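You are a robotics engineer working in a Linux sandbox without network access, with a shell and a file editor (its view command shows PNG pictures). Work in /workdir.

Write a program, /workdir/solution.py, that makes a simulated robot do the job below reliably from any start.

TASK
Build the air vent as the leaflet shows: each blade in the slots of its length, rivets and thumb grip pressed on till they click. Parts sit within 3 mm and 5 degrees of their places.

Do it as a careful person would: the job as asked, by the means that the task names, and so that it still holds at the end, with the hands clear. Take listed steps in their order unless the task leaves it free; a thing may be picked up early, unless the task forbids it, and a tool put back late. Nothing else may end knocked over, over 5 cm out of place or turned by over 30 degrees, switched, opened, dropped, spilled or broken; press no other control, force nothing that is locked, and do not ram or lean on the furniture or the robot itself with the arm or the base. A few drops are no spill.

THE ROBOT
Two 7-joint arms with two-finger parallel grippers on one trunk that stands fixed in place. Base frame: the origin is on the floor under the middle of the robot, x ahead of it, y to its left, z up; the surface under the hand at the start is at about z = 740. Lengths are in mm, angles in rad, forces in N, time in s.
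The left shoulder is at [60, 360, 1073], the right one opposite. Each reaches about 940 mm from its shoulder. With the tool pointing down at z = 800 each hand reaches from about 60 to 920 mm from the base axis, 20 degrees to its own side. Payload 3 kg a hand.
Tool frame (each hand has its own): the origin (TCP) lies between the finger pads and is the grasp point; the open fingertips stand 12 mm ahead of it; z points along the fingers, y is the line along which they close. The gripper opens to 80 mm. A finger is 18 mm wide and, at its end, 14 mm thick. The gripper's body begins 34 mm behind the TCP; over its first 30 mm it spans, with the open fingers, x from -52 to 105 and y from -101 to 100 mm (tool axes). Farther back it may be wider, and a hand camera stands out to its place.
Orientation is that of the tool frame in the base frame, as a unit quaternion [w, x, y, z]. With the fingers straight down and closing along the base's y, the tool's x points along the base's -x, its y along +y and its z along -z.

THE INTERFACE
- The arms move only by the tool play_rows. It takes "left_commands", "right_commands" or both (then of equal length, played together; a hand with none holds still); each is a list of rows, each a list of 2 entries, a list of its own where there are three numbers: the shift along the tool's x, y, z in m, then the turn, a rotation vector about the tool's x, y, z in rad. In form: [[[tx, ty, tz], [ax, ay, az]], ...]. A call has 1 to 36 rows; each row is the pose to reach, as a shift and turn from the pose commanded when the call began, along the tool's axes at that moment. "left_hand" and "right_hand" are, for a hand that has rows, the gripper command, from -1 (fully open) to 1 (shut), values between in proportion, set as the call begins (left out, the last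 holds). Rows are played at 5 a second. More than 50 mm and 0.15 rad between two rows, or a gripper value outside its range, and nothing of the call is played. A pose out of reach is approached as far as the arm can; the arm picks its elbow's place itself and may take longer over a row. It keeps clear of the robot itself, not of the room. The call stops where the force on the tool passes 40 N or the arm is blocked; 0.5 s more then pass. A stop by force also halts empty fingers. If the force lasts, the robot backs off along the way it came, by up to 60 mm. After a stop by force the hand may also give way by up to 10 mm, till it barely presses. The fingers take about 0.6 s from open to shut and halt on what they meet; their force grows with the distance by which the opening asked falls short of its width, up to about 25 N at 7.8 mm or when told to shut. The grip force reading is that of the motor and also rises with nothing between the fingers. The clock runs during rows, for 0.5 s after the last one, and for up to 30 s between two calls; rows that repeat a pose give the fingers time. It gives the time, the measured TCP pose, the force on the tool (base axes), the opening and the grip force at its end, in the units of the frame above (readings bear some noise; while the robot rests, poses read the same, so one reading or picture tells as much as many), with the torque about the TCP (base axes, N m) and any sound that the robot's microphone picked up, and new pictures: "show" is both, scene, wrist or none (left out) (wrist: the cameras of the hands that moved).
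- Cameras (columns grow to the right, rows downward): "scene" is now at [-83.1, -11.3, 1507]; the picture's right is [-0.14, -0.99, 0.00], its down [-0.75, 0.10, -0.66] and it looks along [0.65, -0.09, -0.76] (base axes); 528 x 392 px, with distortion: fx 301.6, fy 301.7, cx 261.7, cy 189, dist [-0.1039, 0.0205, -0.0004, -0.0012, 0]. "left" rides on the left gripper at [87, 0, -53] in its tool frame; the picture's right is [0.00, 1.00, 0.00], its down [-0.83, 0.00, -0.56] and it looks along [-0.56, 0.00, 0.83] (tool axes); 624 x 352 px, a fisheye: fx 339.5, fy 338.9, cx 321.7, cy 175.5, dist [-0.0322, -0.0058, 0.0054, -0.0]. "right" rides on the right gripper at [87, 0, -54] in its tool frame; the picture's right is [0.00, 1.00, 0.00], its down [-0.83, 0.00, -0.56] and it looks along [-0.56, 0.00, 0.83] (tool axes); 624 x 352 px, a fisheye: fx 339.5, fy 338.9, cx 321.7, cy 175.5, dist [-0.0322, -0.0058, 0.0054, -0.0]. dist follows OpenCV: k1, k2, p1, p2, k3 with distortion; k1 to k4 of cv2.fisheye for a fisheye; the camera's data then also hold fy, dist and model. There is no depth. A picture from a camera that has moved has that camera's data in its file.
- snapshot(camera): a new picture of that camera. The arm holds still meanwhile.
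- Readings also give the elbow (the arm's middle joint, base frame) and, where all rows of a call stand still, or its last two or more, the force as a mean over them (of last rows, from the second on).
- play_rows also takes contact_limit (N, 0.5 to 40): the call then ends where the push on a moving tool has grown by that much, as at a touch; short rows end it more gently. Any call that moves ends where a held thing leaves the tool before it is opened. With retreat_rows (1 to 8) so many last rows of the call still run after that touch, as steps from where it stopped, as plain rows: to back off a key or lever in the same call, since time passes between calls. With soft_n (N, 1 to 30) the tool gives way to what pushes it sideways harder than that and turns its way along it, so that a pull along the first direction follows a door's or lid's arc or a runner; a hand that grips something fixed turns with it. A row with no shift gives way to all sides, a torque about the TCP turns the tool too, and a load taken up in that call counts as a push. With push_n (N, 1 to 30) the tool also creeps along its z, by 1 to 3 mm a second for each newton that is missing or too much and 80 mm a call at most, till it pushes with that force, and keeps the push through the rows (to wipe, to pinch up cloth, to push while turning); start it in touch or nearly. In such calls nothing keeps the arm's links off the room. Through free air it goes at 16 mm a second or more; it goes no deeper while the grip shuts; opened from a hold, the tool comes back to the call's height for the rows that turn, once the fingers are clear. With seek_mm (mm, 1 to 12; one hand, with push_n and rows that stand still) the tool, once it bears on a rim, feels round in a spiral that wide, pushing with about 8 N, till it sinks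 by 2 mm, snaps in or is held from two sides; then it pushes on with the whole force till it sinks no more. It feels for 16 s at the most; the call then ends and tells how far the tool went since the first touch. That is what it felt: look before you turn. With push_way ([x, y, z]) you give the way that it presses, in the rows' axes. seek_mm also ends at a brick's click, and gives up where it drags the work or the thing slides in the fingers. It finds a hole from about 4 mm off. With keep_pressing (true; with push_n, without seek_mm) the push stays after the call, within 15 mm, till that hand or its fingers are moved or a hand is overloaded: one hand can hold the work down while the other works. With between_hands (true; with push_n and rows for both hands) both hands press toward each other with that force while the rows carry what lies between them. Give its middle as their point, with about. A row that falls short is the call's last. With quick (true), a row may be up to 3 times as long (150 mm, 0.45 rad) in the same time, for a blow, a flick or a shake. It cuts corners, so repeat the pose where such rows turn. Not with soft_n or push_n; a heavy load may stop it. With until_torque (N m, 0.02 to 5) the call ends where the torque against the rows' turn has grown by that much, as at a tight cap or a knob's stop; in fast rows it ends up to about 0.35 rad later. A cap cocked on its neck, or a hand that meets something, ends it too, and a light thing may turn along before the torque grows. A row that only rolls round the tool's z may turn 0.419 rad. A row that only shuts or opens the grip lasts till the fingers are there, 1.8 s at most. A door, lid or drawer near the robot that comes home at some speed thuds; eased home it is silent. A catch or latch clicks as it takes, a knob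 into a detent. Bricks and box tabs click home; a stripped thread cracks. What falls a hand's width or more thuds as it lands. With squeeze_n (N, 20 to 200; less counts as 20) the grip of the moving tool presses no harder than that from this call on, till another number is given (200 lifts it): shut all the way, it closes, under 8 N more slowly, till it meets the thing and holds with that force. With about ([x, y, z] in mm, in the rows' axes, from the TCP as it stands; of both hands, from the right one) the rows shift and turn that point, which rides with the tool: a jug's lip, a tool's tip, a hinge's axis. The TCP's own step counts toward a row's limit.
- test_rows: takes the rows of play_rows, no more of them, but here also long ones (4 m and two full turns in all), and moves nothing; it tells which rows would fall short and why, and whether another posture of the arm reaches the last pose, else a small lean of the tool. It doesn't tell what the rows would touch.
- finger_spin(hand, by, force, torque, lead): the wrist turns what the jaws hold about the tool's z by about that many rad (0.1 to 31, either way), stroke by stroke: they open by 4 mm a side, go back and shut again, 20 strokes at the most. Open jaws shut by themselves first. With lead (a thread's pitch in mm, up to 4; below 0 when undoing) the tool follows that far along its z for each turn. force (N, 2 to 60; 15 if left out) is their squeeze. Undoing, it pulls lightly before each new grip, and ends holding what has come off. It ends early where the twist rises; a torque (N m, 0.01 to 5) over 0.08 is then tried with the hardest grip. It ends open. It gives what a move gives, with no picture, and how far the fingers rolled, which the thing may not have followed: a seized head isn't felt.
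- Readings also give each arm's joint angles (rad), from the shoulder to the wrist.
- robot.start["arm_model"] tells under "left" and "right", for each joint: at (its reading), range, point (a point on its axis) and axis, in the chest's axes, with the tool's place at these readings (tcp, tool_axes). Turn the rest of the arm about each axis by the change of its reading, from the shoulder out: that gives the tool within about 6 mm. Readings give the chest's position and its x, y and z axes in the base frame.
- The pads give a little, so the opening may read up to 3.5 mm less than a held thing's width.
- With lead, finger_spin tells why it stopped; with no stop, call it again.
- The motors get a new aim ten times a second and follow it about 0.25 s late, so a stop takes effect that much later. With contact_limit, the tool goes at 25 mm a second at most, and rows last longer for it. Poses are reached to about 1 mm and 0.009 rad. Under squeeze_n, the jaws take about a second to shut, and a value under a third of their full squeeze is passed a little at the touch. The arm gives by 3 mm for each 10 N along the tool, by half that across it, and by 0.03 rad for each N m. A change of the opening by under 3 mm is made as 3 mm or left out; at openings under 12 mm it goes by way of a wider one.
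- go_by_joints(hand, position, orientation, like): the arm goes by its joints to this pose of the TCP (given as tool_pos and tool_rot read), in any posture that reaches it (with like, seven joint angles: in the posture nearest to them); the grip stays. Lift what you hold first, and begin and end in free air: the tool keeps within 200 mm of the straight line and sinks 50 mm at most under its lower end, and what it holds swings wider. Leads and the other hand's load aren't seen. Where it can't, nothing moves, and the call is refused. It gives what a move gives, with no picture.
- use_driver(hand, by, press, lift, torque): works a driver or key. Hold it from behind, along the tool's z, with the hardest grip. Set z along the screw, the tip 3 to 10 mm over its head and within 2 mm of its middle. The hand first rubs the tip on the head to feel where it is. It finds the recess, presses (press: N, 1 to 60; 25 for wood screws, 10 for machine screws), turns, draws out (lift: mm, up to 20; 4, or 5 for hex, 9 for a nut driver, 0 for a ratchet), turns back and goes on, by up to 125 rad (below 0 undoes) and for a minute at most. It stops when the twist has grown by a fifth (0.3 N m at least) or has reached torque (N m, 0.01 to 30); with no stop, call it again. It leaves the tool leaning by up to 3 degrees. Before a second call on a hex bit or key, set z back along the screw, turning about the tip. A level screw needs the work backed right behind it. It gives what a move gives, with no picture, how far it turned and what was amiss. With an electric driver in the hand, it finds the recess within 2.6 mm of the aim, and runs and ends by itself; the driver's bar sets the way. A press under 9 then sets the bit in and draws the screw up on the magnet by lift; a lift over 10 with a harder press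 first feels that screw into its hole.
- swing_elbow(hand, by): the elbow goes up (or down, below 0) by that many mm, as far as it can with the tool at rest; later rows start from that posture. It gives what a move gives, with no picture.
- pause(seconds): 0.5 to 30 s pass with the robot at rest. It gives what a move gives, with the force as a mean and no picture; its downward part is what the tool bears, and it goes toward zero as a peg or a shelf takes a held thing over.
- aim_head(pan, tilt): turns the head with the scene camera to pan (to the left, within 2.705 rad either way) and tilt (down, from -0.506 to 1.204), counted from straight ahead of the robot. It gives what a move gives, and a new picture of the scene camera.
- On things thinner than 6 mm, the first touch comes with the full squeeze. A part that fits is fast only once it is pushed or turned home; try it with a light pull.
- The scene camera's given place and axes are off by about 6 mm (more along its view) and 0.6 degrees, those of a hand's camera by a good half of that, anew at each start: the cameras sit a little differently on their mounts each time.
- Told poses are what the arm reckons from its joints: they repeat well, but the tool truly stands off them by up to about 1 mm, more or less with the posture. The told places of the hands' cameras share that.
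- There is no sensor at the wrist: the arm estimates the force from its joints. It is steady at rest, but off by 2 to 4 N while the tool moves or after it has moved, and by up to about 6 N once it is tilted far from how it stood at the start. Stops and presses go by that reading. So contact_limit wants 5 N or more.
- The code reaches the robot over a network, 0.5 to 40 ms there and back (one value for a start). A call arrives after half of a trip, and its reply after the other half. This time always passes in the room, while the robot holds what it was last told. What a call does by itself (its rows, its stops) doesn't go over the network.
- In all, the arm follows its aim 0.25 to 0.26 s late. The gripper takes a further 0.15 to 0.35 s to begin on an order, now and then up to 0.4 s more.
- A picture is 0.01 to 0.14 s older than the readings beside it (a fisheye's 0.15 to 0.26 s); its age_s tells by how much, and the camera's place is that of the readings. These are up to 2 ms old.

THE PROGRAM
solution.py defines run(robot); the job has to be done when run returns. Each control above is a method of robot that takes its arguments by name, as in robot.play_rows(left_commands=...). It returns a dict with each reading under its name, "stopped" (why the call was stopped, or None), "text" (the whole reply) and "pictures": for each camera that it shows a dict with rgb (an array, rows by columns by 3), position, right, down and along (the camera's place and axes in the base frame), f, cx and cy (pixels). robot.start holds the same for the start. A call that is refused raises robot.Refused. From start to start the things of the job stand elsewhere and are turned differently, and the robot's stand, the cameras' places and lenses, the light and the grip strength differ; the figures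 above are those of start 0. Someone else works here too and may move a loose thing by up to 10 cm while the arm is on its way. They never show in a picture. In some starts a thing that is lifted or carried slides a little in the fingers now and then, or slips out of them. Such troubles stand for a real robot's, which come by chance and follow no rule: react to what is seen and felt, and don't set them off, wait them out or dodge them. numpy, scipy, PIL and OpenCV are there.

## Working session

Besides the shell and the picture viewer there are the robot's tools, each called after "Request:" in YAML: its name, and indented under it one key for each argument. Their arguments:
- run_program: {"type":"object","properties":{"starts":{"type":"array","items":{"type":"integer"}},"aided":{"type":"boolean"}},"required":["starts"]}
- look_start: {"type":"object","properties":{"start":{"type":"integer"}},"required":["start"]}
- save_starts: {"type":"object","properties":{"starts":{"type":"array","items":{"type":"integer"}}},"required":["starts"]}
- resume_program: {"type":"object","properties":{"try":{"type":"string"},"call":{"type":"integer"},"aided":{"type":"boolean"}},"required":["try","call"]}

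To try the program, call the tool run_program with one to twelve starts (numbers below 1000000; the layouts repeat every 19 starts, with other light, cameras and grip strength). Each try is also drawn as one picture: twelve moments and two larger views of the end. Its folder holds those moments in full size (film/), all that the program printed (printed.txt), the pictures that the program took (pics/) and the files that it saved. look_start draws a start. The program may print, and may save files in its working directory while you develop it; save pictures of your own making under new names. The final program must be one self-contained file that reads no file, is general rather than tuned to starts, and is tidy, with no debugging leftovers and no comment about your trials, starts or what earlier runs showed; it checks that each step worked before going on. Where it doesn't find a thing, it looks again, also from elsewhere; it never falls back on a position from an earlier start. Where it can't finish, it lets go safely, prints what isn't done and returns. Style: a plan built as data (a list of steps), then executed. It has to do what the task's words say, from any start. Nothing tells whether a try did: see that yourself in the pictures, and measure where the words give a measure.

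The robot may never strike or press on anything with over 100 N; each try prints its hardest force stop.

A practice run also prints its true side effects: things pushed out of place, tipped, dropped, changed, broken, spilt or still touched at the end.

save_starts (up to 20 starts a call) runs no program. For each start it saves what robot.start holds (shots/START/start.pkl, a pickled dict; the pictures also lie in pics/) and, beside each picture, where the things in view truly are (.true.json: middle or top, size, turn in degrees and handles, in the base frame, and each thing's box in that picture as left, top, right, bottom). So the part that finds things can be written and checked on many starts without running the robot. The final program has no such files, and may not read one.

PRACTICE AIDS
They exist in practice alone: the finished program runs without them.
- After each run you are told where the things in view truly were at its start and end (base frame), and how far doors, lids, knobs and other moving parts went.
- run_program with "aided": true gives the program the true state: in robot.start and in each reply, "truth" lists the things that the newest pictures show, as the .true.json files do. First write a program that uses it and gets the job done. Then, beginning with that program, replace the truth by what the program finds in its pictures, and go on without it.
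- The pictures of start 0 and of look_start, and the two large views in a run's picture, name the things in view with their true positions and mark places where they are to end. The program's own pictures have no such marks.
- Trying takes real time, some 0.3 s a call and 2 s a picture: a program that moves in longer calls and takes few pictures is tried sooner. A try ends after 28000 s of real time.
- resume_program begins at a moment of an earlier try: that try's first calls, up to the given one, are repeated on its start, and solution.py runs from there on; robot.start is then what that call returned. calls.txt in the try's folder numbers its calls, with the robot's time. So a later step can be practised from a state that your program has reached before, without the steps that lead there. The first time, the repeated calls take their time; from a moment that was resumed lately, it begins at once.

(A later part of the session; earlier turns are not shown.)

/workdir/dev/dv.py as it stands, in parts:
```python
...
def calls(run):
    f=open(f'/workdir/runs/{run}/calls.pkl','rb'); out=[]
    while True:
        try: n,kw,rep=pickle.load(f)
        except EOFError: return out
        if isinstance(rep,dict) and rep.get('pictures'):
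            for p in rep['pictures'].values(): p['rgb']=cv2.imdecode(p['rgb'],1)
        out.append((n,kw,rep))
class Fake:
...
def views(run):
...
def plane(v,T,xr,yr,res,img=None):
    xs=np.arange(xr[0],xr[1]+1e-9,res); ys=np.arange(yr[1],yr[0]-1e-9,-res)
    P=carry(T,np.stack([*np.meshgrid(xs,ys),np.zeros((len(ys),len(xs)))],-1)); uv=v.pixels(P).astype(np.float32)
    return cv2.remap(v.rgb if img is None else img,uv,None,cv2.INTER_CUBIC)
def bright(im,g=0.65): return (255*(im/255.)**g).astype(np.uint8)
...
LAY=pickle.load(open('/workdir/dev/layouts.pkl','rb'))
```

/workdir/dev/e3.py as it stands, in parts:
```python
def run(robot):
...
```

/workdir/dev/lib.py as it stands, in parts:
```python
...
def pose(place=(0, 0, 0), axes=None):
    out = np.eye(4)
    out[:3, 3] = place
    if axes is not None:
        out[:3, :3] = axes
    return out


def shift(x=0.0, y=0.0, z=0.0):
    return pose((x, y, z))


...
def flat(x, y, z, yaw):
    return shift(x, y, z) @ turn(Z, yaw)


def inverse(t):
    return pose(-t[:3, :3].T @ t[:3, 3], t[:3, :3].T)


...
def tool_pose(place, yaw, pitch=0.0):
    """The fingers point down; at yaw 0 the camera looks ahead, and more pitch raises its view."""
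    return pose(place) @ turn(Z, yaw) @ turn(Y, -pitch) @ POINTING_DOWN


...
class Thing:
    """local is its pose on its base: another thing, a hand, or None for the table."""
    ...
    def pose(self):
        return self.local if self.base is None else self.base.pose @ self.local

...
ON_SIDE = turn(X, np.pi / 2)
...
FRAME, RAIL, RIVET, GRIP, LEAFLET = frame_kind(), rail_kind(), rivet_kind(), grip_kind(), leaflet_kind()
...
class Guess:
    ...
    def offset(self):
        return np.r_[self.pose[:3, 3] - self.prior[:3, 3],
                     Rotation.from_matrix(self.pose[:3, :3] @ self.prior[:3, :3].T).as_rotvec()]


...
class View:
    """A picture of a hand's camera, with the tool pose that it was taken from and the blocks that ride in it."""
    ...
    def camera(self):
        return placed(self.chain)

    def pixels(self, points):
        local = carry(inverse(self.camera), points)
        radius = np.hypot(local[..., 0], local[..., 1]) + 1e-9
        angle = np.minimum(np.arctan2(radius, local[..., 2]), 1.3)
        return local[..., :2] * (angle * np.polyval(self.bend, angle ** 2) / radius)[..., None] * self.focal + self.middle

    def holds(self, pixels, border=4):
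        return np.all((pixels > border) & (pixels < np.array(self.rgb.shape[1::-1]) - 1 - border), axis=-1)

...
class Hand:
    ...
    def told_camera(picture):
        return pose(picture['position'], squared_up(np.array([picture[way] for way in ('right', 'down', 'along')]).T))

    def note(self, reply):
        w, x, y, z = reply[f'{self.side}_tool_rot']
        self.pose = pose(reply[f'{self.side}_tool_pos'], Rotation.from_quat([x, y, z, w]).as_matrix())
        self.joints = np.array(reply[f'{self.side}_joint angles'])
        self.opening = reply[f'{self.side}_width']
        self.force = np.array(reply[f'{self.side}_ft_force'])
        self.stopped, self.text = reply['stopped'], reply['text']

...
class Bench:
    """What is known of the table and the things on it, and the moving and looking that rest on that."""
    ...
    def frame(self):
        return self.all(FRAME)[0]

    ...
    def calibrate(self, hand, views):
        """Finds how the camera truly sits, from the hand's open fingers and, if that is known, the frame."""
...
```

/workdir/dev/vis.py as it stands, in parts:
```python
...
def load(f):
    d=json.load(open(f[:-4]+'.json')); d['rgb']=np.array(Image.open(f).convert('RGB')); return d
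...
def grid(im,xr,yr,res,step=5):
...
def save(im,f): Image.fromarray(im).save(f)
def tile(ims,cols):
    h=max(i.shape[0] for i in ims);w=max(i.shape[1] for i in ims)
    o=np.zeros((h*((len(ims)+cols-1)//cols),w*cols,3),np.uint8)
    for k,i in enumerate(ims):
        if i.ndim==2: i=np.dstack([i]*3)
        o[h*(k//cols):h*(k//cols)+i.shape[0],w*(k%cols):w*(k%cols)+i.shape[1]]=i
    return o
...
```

```bash
cd /workdir; ls runs; ls pics | tail -20; cat dev/vis.py; python3 -c "
import pickle; L=pickle.load(open('dev/layouts.pkl','rb')); print(type(L)); 
l=L[4] if isinstance(L,(list,dict)) else None
print(l)
"; cat shots/4/pics/*scene*.true.json | head -c 1800
```

```text
002_start1
003_start0
004_start0
005_start0
006_start0
007_start0
007_start1
007_start11
007_start3
008_start0
009_start0
009_start1
009_start2
009_start3
009_start4
009_start5
009_start6
009_start7
009_start8
009_start9
010_start4
a.png
b.png
sheet.png
import numpy as np, cv2, json, glob
from PIL import Image
from scipy.spatial.transform import Rotation as Rot
def load(f):
    d=json.load(open(f[:-4]+'.json')); d['rgb']=np.array(Image.open(f).convert('RGB')); return d
class Cam:
    def __init__(s,d,dp=(0,0,0),dw=(0,0,0)):
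        s.rgb=d['rgb']; R=np.array([d['right'],d['down'],d['along']],float).T
        u,_,vt=np.linalg.svd(R); R=u@vt
        s.p=np.array(d['position'],float)+R@np.array(dp,float); s.R=R@Rot.from_rotvec(dw).as_matrix()
        s.fx,s.fy,s.cx,s.cy=d['f'],d['fy'],d['cx'],d['cy']; s.k=np.array(d['dist']); s.fish=d['model']=='fisheye'
    def proj(s,P):
        q=(np.asarray(P,float)-s.p)@s.R
        x,y,z=q[...,0],q[...,1],q[...,2]
        r=np.hypot(x,y)+1e-12; t=np.arctan2(r,z); t2=t*t
        td=t*(1+t2*(s.k[0]+t2*(s.k[1]+t2*(s.k[2]+t2*s.k[3]))))
        return np.stack([s.fx*td*x/r+s.cx,s.fy*td*y/r+s.cy],-1)
    def ray(s,uv):
        uv=np.asarray(uv,float); a=(uv[...,0]-s.cx)/s.fx; b=(uv[...,1]-s.cy)/s.fy
        td=np.hypot(a,b)+1e-12; t=td.copy()
        for _ in range(8):
            t2=t*t; t=td/(1+t2*(s.k[0]+t2*(s.k[1]+t2*(s.k[2]+t2*s.k[3]))))
        return np.stack([np.sin(t)*a/td,np.sin(t)*b/td,np.cos(t)],-1)@s.R.T
    def hit(s,uv,z):
        d=s.ray(uv); return s.p+d*((z-s.p[2])/d[...,2])[...,None]
    def plane(s,o,ex,ey,xr,yr,res,img=None):
        xs=np.arange(xr[0],xr[1]+1e-9,res); ys=np.arange(yr[1],yr[0]-1e-9,-res)
        P=np.array(o,float)+xs[None,:,None]*np.array(ex)+ys[:,None,None]*np.array(ey)
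        uv=s.proj(P).astype(np.float32)
        return cv2.remap(s.rgb if img is None else img,uv[...,0],uv[...,1],cv2.INTER_CUBIC)
def grid(im,xr,yr,res,step=5):
    im=im.copy(); o=im.copy()
    for x in np.arange(np.ceil(xr[0]/step)*step,xr[1],step):
        c=int(round((x-xr[0])/res)); cv2.line(im,(c,0),(c,im.shape[0]),(255,255,0) if x%(2*step)==0 else (0,255,255),1)
    for y in np.arange(np.ceil(yr[0]/step)*step,yr[1],step):
        c=int(round((yr[1]-y)/res)); cv2.line(im,(0,c),(im.shape[1],c),(255,255,0) if y%(2*step)==0 else (0,255,255),1)
    im=cv2.addWeighted(im,0.25,o,0.75,0)
    for x in np.arange(np.ceil(xr[0]/step/2)*step*2,xr[1],step*2):
        cv2.putText(im,'%g'%x,(int((x-xr[0])/res)+2,12),0,0.4,(255,255,0))
    for y in np.arange(np.ceil(yr[0]/step/2)*step*2,yr[1],step*2):
        cv2.putText(im,'%g'%y,(2,int((yr[1]-y)/res)-2),0,0.4,(255,255,0))
    return im
def save(im,f): Image.fromarray(im).save(f)
def tile(ims,cols):
    h=max(i.shape[0] for i in ims);w=max(i.shape[1] for i in ims)
    o=np.zeros((h*((len(ims)+cols-1)//cols),w*cols,3),np.uint8)
    for k,i in enumerate(ims):
        if i.ndim==2: i=np.dstack([i]*3)
        o[h*(k//cols):h*(k//cols)+i.shape[0],w*(k%cols):w*(k%cols)+i.shape[1]]=i
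    return o
from scipy.optimize import least_squares
from scipy.ndimage import map_coordinates, gaussian_filter
def seg(a,b,out,step=2.0,trim=0.8):
    a=np.array(a,float);b=np.array(b,float);L=np.linalg.norm(b-a)
    return a,b,np.array(out,float),trim
def sample(segs,counts=None,step=2.0):
    P=[];T=[];O=[];cs=[]
    for i,(a,b,o,trim) in enumerate(segs):
        L=np.linalg.norm(b-a); n=counts[i] if counts is not None else max(1,int(round((L-2*trim)/step)))
        cs.append(n); t=(b-a)/L
        s=trim+(np.arange(n)+.5)/n*(L-2*trim)
        P.append(a+s[:,None]*t);T.append(np.tile(t,(n,1)));O.append(np.tile(o,(n,1)))
    return np.vstack(P),np.vstack(T),np.vstack(O),cs
def circle(c,r,sign,n=12,u=(1,0,0),v=(0,1,0)):
    c=np.array(c,float);u=np.array(u,float);v=np.array(v,float);o=[]
    for k in range(n):
        a=2*np.pi*k/n; d=np.cos(a)*u+np.sin(a)*v; t=-np.sin(a)*u+np.cos(a)*v
        o.append((c+r*d-0.1*t,c+r*d+0.1*t,sign*d,0.))
    return o
def measure(cam,img,P,T,O,rng,minc=3.,signed=True):
    uv=cam.proj(P); t=cam.proj(P+0.1*T)-uv; t/=np.linalg.norm(t,axis=1,keepdims=True)+1e-12
    n=np.stack([-t[:,1],t[:,0]],1); o=cam.proj(P+0.1*O)-uv
    n*=np.sign((n*o).sum(1)+1e-12)[:,None]
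    s=np.arange(-rng-1,rng+1.01,0.25)
    v=0
    for k in(-1,0,1):
        q=uv[:,None,:]+s[None,:,None]*n[:,None,:]+k*t[:,None,:]
        v=v+map_coordinates(img,[q[...,1],q[...,0]],order=1,mode='nearest')/3
    g=(v[:,:-4]-v[:,4:]); ss=s[2:-2]
    if not signed: g=abs(g)
    pk=(g[:,1:-1]>=g[:,:-2])&(g[:,1:-1]>g[:,2:])
    sc=np.where(pk,g[:,1:-1]*np.exp(-0.5*(ss[1:-1]/rng)**2),-1)
    i=sc.argmax(1)+1; r=np.arange(len(P))
    a,b,c=g[r,i-1],g[r,i],g[r,i+1]
    d=ss[i]+0.25*np.clip(0.5*(a-c)/(a-2*b+c-1e-9),-1,1)
    H,W=img.shape
    ok=(sc.max(1)>0)&(b>minc)&(uv[:,0]>3)&(uv[:,0]<W-4)&(uv[:,1]>3)&(uv[:,1]<H-4)
    return uv+d[:,None]*n,n,ok,b
def fingermask(uv):
    return (uv[:,1]>262)&(abs(abs(uv[:,0]-312)-190)<85)
<class 'dict'>
[{'name': 'vent frame', 'centre': [577.0, 116.0, 750.0], 'size': [228.0, 178.0, 20.0], 'yaw': 142.0, 'tilt': 0, 'foot_top_z': [740.0, 760.0], 'box': [57, -26, 232, 203]}, {'name': 'black vent blade', 'centre': [584.0, 376.0, 758.0], 'size': [137.0, 4.0, 20.0], 'yaw': -102.0, 'tilt': 0, 'foot_top_z': [748.0, 768.0], 'box': [289, 109, 421, 143]}, {'name': 'black vent blade', 'centre': [508.0, 392.0, 758.0], 'size': [145.0, 4.0, 20.0], 'yaw': -102.0, 'tilt': 0, 'foot_top_z': [748.0, 768.0], 'box': [298, 32, 452, 73]}, {'name': 'black vent blade', 'centre': [635.0, 365.0, 758.0], 'size': [153.0, 4.0, 20.0], 'yaw': -102.0, 'tilt': 0, 'foot_top_z': [748.0, 768.0], 'box': [272, 152, 412, 186]}, {'name': 'silver vent blade', 'centre': [559.0, 382.0, 760.0], 'size': [161.0, 4.0, 23.0], 'yaw': -102.0, 'tilt': 0, 'foot_top_z': [748.0, 771.0], 'box': [280, 82, 441, 124]}, {'name': 'black vent blade', 'centre': [482.0, 398.0, 758.0], 'size': [169.0, 4.0, 20.0], 'yaw': -102.0, 'tilt': 0, 'foot_top_z': [748.0, 768.0], 'box': [290, 1, 470, 53]}, {'name': 'black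 vent blade', 'centre': [610.0, 371.0, 758.0], 'size': [177.0, 4.0, 20.0], 'yaw': -102.0, 'tilt': 0, 'foot_top_z': [748.0, 768.0], 'box': [265, 128, 430, 168]}, {'name': 'black vent blade', 'centre': [533.0, 387.0, 758.0], 'size': [185.0, 4.0, 20.0], 'yaw': -102.0, 'tilt': 0, 'foot_top_z': [748.0, 768.0], 'box': [270, 54, 460, 103]}, {'name': 'keeper rail', 'centre': [577.0, -102.0, 744.0], 'size': [16.0, 166.0, 9.0], 'yaw': -47.0, 'tilt': 0, 'foot_top_z': [740.0, 749.0], 'box': [-17, 77, 64, 173]}, {'name': 'keeper rail', 'centre': [344.0, -100.0, 744.0], 'size': [16.0, 166.0, 9.0], 'yaw': -26.0, 'tilt': 0, 'foot_top_z': [740.0, 749.0], 'box': [-26, -52, 38, 22]}, {'name': 'push rivet', 'centre': [635.0, -293.0, 746.0], 'size': [13.0, 13.0, 24.0], 'yaw': -127.0, 'tilt': 90, 'foot_top_z': [740.0, 753.0], 'box': [-25, 165, -16, 176]}, {'name': 'push rivet', 'centre': [676.0, -82.0, 746.0], 'size': [13.0, 13.0, 24.0], 'yaw': 162.0, 'tilt': 90, 'foot_top_z': [740.0, 753.0], 'box': [45, 183, 53, 197]}, {'name': 'push rivet', 'centre': [519.0, -210.0, 746.0], 'size': [13.0, 13.0, 24.0], 'yaw': -71.0, 'tilt': 90, 'foot_top_z': [740.0, 753.0], 'box': [-28, 100, -19, 112]}, {'name': 'push rivet', 'centre': [780.0, -238.0, 746.0], 'size': [13.0, 13.0, 24.0], 'yaw': -111.0, 'tilt': 90, 'foot_top_z': [740.0, 753.0], 'box': [19, 226, 29, 236]}, {'name': 'red thumb grip', 'centre': [458.0, -73.0, 746.0], 'size': [26.0, 13.0, 16.0], 'yaw': 143.0, 'tilt': 90, 'foot_top_z': [740.0, 753.0], 'box': [-3, 40, 16, 70]}, {'name': 'blade rack', 'centre': [559.0, 382.0, 748.0], 'size': [120.0, 186.0, 16.0], 'yaw': -102.0, 'tilt': 0, 'foot_top_z': [740.0, 756.0], 'box': [290, -7, 457, 185]}]
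{"time_s": 0.0, "things": [{"name": "vent frame", "centre": [577.0, 116.0, 750.0], "size": [228.0, 178.0, 20.0], "yaw": 142.0, "tilt": 0, "foot_top_z": [740.0, 760.0], "box": [233, 144, 296, 193]}, {"name": "black vent blade", "centre": [584.0, 376.0, 758.0], "size": [137.0, 4.0, 20.0], "yaw": -102.0, "tilt": 0, "foot_top_z": [748.0, 768.0], "box": [187, 147, 216, 159]}, {"name": "black vent blade", "centre": [508.0, 392.0, 758.0], "size": [145.0, 4.0, 20.0], "yaw": -102.0, "tilt": 0, "foot_top_z": [748.0, 768.0], "box": [177, 160, 208, 172]}, {"name": "black vent blade", "centre": [635.0, 365.0, 758.0], "size": [153.0, 4.0, 20.0], "yaw": -102.0, "tilt": 0, "foot_top_z": [748.0, 768.0], "box": [192, 140, 224, 150]}, {"name": "silver vent blade", "centre": [559.0, 382.0, 760.0], "size": [161.0, 4.0, 23.0], "yaw": -102.0, "tilt": 0, "foot_top_z": [748.0, 771.0], "box": [182, 151, 216, 164]}, {"name": "black vent blade", "centre": [482.0, 398.0, 758.0], "size": [169.0, 4.0, 20.0], "yaw": -102.0, "tilt": 0, "foot_top_z": [748.0, 768.0], "box": [171, 164, 207, 177]}, {"name": "black vent blade", "centre": [610.0, 371.0, 758.0], "size": [177.0, 4.0, 20.0], "yaw": -102.0, "tilt": 0, "foot_top_z": [748.0, 768.0], "box": [187, 143, 223, 155]}, {"name": "black vent blade", "centre": [533.0, 387.0, 758.0], "size": [185.0, 4.0, 20.0], "yaw": -102.0, "tilt": 0, "foot_top_z": [748.0, 768.0], "box": [176, 154, 215, 169]}, {"name": "keeper rail", "centre": [577.0, -102.0, 744.0], "size": [16.0, 166.0, 9.0], "yaw": -47.0, "tilt": 0, "foot_top_z": [740.0, 749.0], "box": [299, 157, 329, 186]}, {"name": "keeper rail", "centre": [344.0, -100.0, 744.0], "size": [16.0, 166.0, 9.0], "yaw": -26.0, "tilt": 0, "foot_top_z": [740.0, 749.0], "box": [290, 206, 333, 235]}, {"name": "push rivet", "cen
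```

View /workdir/start0/pics/000_scene.png

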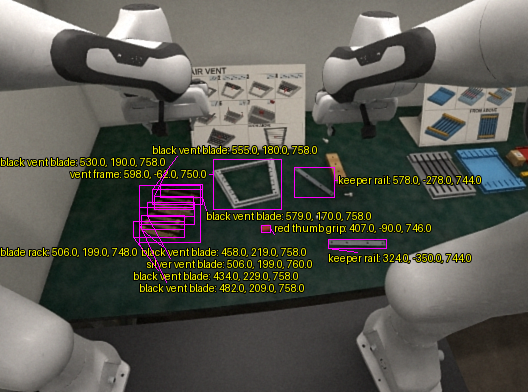

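```bash
cd /workdir; ls runs/004_start0/pics | grep png | tr '\n' ' '; cat > dev/c9.py <<'E'
from dv import *
H,V=views('010_start4')
print(len(V))
ims=[bright(V[i].rgb)[::-1,::-1] for i in (14,15,23,24,25,30)]
ims=[cv2.resize(i,None,fx=1.4,fy=1.4,interpolation=cv2.INTER_CUBIC) for i in ims]
save(tile(ims,2),'pics/a.png')
E
python3 dev/c9.py
```

```text
000_left.png 000_right.png 000_scene.png 004_right.png 006_right.png 008_right.png 011_right.png 013_right.png 016_right.png 018_right.png 020_right.png 022_right.png 026_right.png 030_right.png 032_right.png 035_right.png 037_right.png 039_right.png 042_right.png 044_right.png 046_right.png 049_right.png 052_right.png 054_right.png 058_right.png 33
```

View /workdir/pics/a.png

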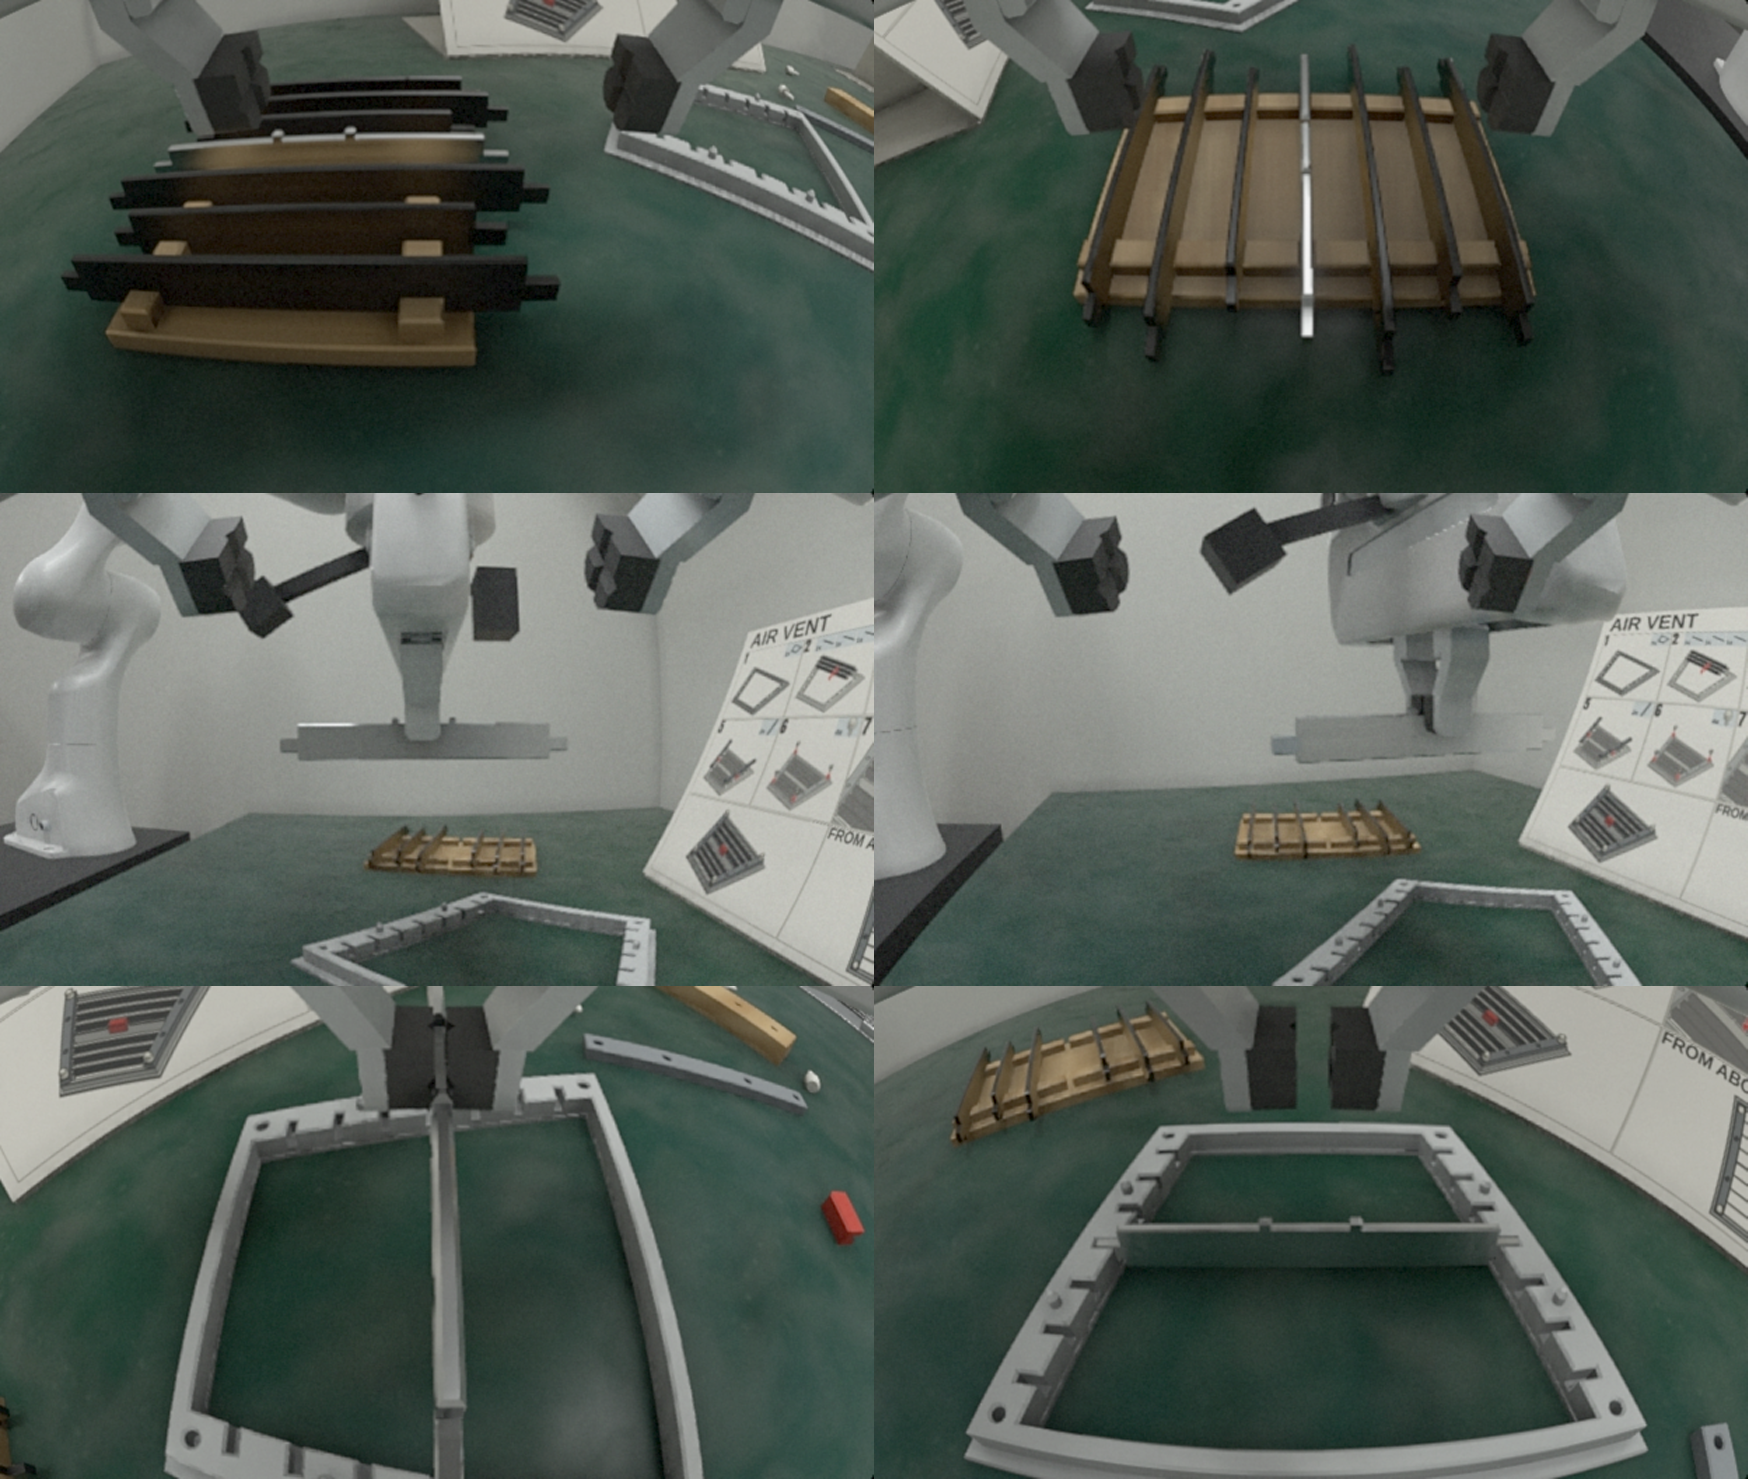

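```bash
cd /workdir; cat runs/010_start4/printed.txt | head -20; cat >> dev/dv.py <<'E'
from vis import grid
def truth(start,name): return [t for t in LAY[start%19] if name in t['name']]
def bench_of(run,calib=(range(6,9),range(9,12))):
    """a bench with calibrated mounts, from a run that began with survey"""
    H,V=views(run); cs=calls(run); b=Bench(Fake(cs[0][2])); b.hands=[H['left'],H['right']]
    st=int(run.split('start')[1]); f=truth(st,'frame')[0]
    op={}
    for h in b.hands: op[h]=h.opening; h.opening=80.0; b.calibrate(h,[v for v in V[:6] if v.side==h.side])
    b.things=[Thing(FRAME,flat(*f['centre'][:2],754,np.radians(f['yaw'])))]
    for r in calib:
        vs=[V[i] for i in r]; b.calibrate(H[vs[0].side],vs)
    for h in b.hands: h.opening=op[h]
    return b,V,cs
def rect(v,T,xr,yr,res,step=5,g=0.6): return grid(bright(plane(v,T,xr,yr,res),g),xr,yr,res,step)
E
cat > dev/c9.py <<'E'
from dv import *
b,V,cs=bench_of('010_start4')
print(b.frame.pose, [h.mount.offset() for h in b.hands])
K = flat(559, 382, 740, np.radians(-102))
rep=cs[V[23].call][2]; L=b.hands[0]; L.note(rep); print(L.pose)
G = tool_pose((0, 0, 10 - 9 + 12.4), 0)
B=L.pose@inverse(G)
ims=[rect(V[23],B@shift(y=-2)@ON_SIDE,(-90,90),(-16,18),0.125),
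     rect(V[14],K@shift(0,-78-2,18)@ON_SIDE,(-90,90),(-22,14),0.125),
     rect(V[30],b.frame.pose@shift(0,2,0)@ON_SIDE,(-90,90),(-16,16),0.125)]
save(tile(ims,1),'pics/a.png')
E
python3 dev/c9.py
```

```text
frame [576.7 115.8 753.8] 142.0; leaflet [750.   65.3 747.7] 1.9; leaflet [ 709.8 -795.   746.1] -0.2; blade rack [558.5 381.  740. ] 77.4; rivet stand [ 618.5 -219.   740. ] 0.0; keeper rail [ 576.  -101.5  744.5] 43.4; keeper rail [ 341.  -101.5  744.5] 65.1; thumb grip [458.5 -74.  746.5] 150.0; rivet [ 781.  -231.5  746.5] 60.0; rivet [ 641.  -286.5  746.5] 45.0; rivet [ 516.  -204.   746.5] 105.0; rivet [683.5 -84.  746.5] -15.0; 
(array([ 201., -919.]), array([965., 670.])) [array([ 449.5, -923. ,  675. , -710. ]), array([ 449.5, -695.5,  672.5, -507.5])] 8.437095118
left [-2.39  3.74 -1.45 -3.94 -6.33 -0.03]
right [-0.68  0.21  0.56 -1.31 -6.53  3.4 ]
touch False [559.1 382.  771. ]
2.5 43.9
the right arm has no clear way [613.     1.43 939.31]
False [ -0.22   0.11 -14.93   2.11   1.42  -1.56] [-0.3 -0.4  1.5] []
False [ -0.14   0.05 -11.53   0.87   3.96  -1.56] [-0.4  0.   1.6] []
False [-0.02  0.21 -9.33  2.11  1.42 -1.56] [ 0.2 -0.3  1.8] []
False [ 0.2   0.17 -5.63  0.87  3.96 -1.56] [ 0.7 -0.1  0.8] []
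False [ 0.06  0.15 -3.63  2.11  1.42 -1.56] [0.7 0.1 1.3] []
False [-0.16  0.2  -1.03 -0.43  0.18 -1.56] [-0.2  0.2  6.1] []
True [-0.08  0.13 -1.13  2.11  1.42 -1.56] [ 0.  -0.2  3.1] ["stopped in row 6 (left hand): the force on the tool changed by as much as was asked; the commanded pose now lies on the row's line, as far along as the tool got"]
7.1
[[ -0.79  -0.62   0.   576.65]
 [  0.62  -0.79   0.   115.83]
 [ -0.     0.     1.   753.77]
 [  0.     0.     0.     1.  ]] [array([-2.39,  3.75, -1.45, -0.  , -0.01, -0.  ]), array([-0.68,  0.21,  0.55, -0.  , -0.01,  0.  ])]Traceback (most recent call last):
  File "/workdir/dev/c9.py", line 5, in <module>
    rep=cs[V[23].call][2]; L=b.hands[0]; L.note(rep); print(L.pose)
                                         ~~~~~~^^^^^
  File "/workdir/dev/lib.py", line 809, in note
    w, x, y, z = reply[f'{self.side}_tool_rot']
                 ~~~~~^^^^^^^^^^^^^^^^^^^^^^^^^
KeyError: 'left_tool_rot'
```

View /workdir/pics/a.png

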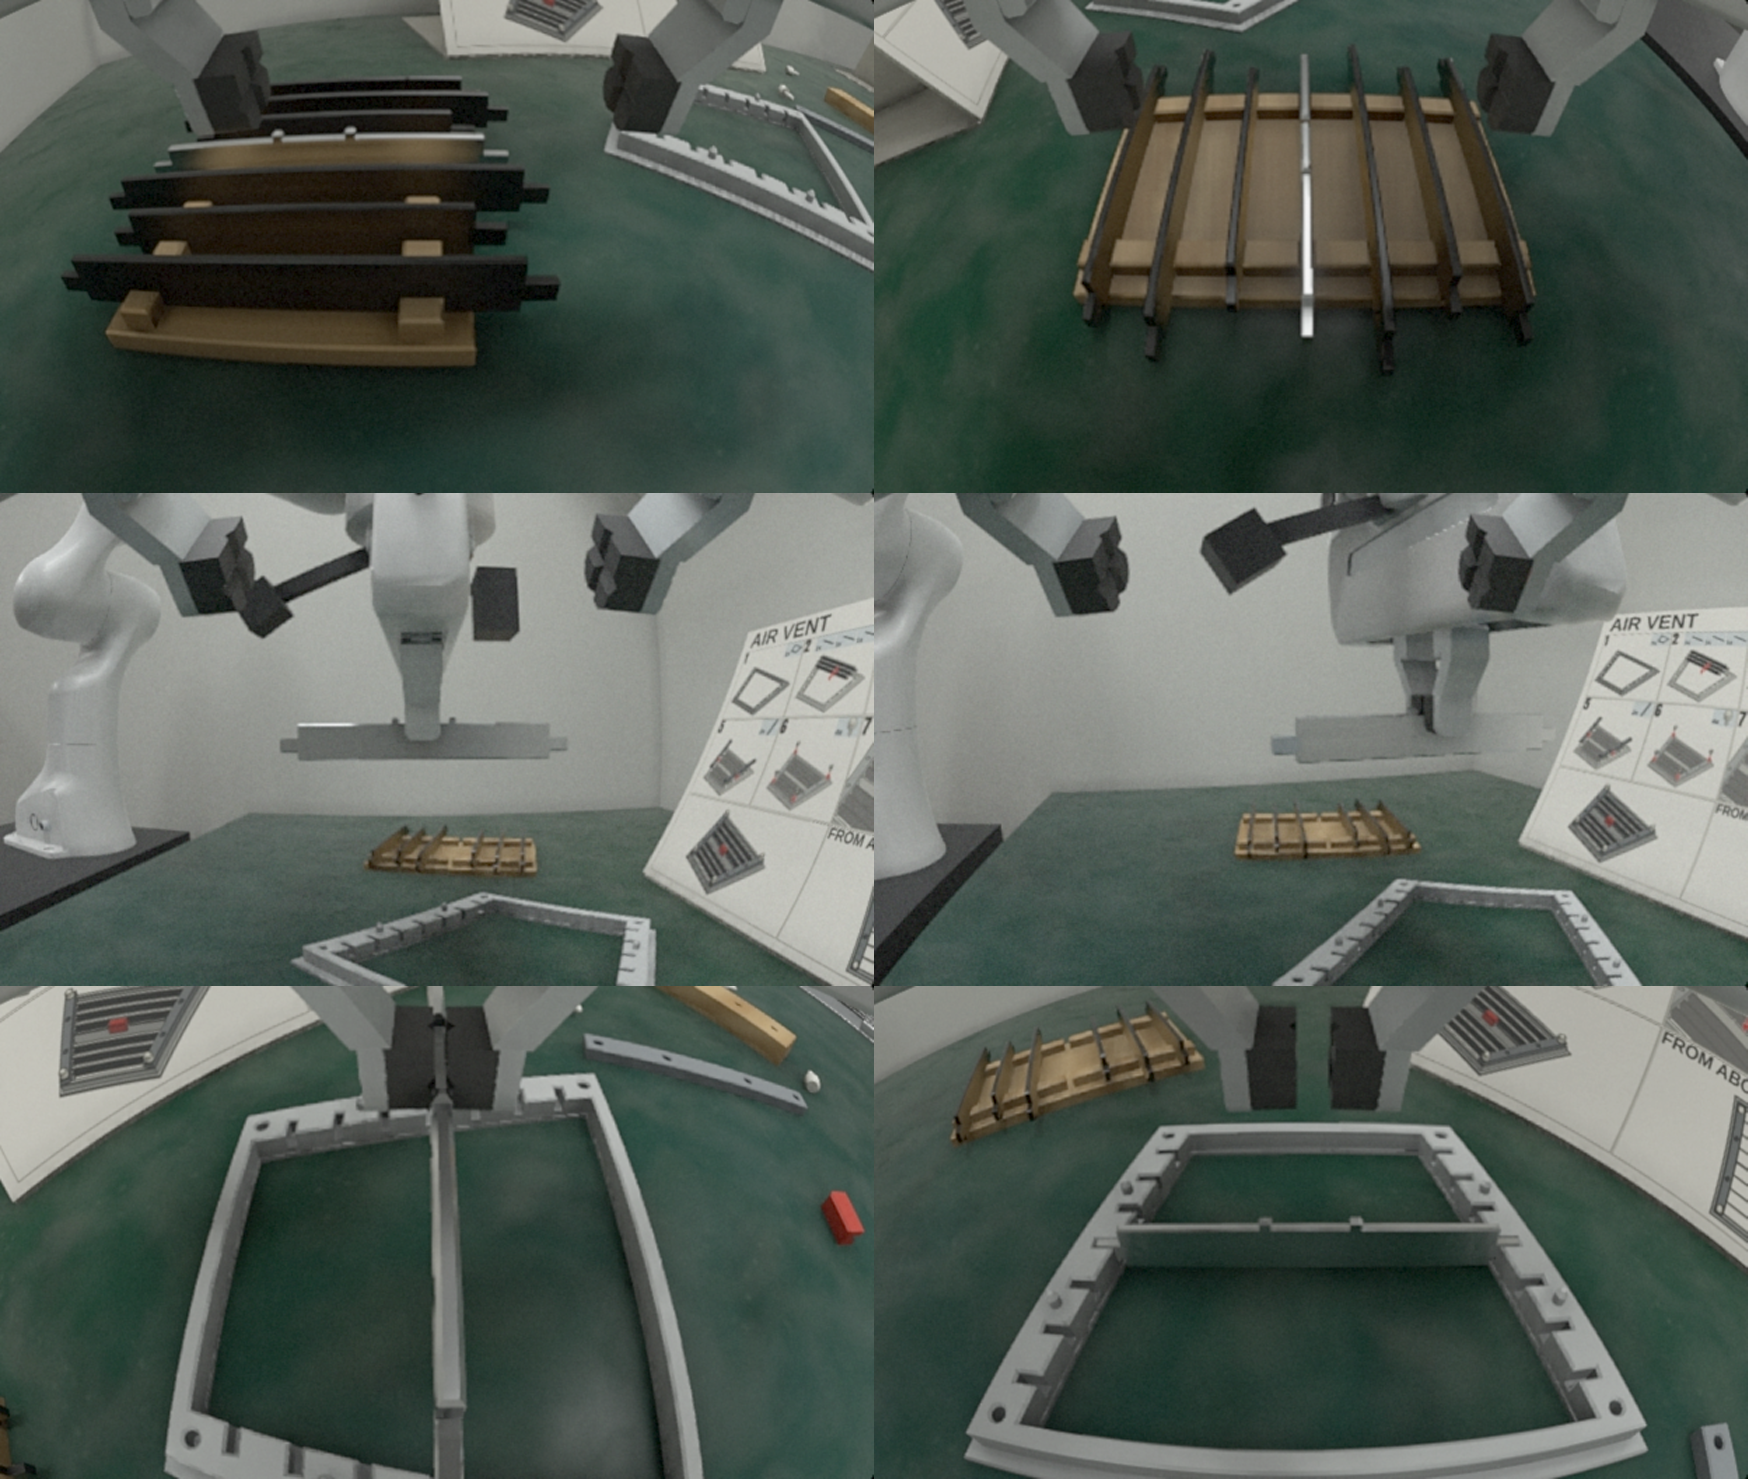

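```bash
cd /workdir; sed -i 's/rep=cs\[V\[23\].call\]\[2\]/rep=cs[V[23].call-1][2]/' dev/c9.py; python3 dev/c9.py && echo ok
```

```text
[[ -0.79  -0.62   0.   576.65]
 [  0.62  -0.79   0.   115.83]
 [ -0.     0.     1.   753.77]
 [  0.     0.     0.     1.  ]] [array([-2.39,  3.75, -1.45, -0.  , -0.01, -0.  ]), array([-0.68,  0.21,  0.55, -0.  , -0.01,  0.  ])]
[[ -1.     0.     0.   520.2 ]
 [  0.     1.    -0.01  99.7 ]
 [ -0.    -0.01  -1.   899.5 ]
 [  0.     0.     0.     1.  ]]
ok
```

View /workdir/pics/a.png

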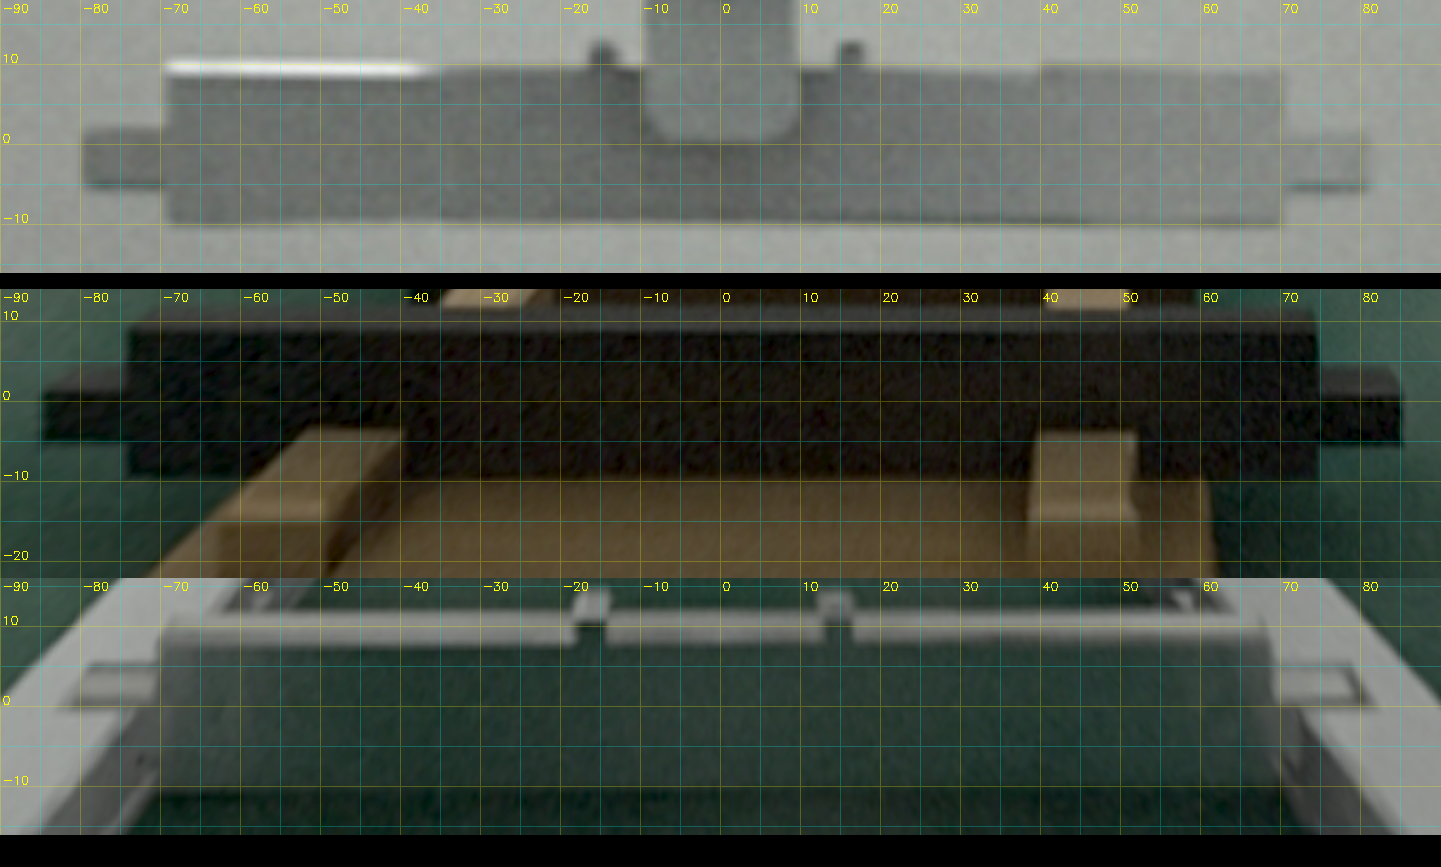

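```bash
cd /workdir; cat > dev/c10.py <<'E'
from dv import *
b,V,cs=bench_of('009_start0') if False else (None,None,None)
H,V=views('009_start0'); R=H['right']; print(len(V),[v.side[0] for v in V])
bb=Bench(Fake(calls('009_start0')[0][2])); bb.hands=[H['left'],H['right']]; R.opening=80.; bb.calibrate(R,[v for v in V if v.side=='right'][:3])
ims=[]
for f in sorted(glob.glob('runs/004_start0/pics/0*_right.png'))[1:]:
    p=load(f); tool=R.told_camera(p)@inverse(R.told_mount); v=View(p,tool,R.mount,None)
    for t in LAY[0]:
        if 'rivet' in t['name'] or 'grip' in t['name']:
            c=np.array(t['centre']); d=np.linalg.norm(v.camera[:3,3]-c); u=v.pixels(c)
            if d<150 and v.holds(u,40):
                x,y=u.astype(int); im=cv2.resize(bright(v.rgb)[y-40:y+40,x-50:x+50][::-1,::-1],None,fx=3,fy=3,interpolation=cv2.INTER_CUBIC)
                cv2.putText(im,f[-13:-10]+' %d'%d,(2,12),0,0.45,(255,255,0)); ims.append(im)
print(len(ims)); save(tile(ims[:15],5),'pics/a.png')
E
python3 dev/c10.py
```

```text
5 ['l', 'l', 'r', 'r', 'r']
8
```

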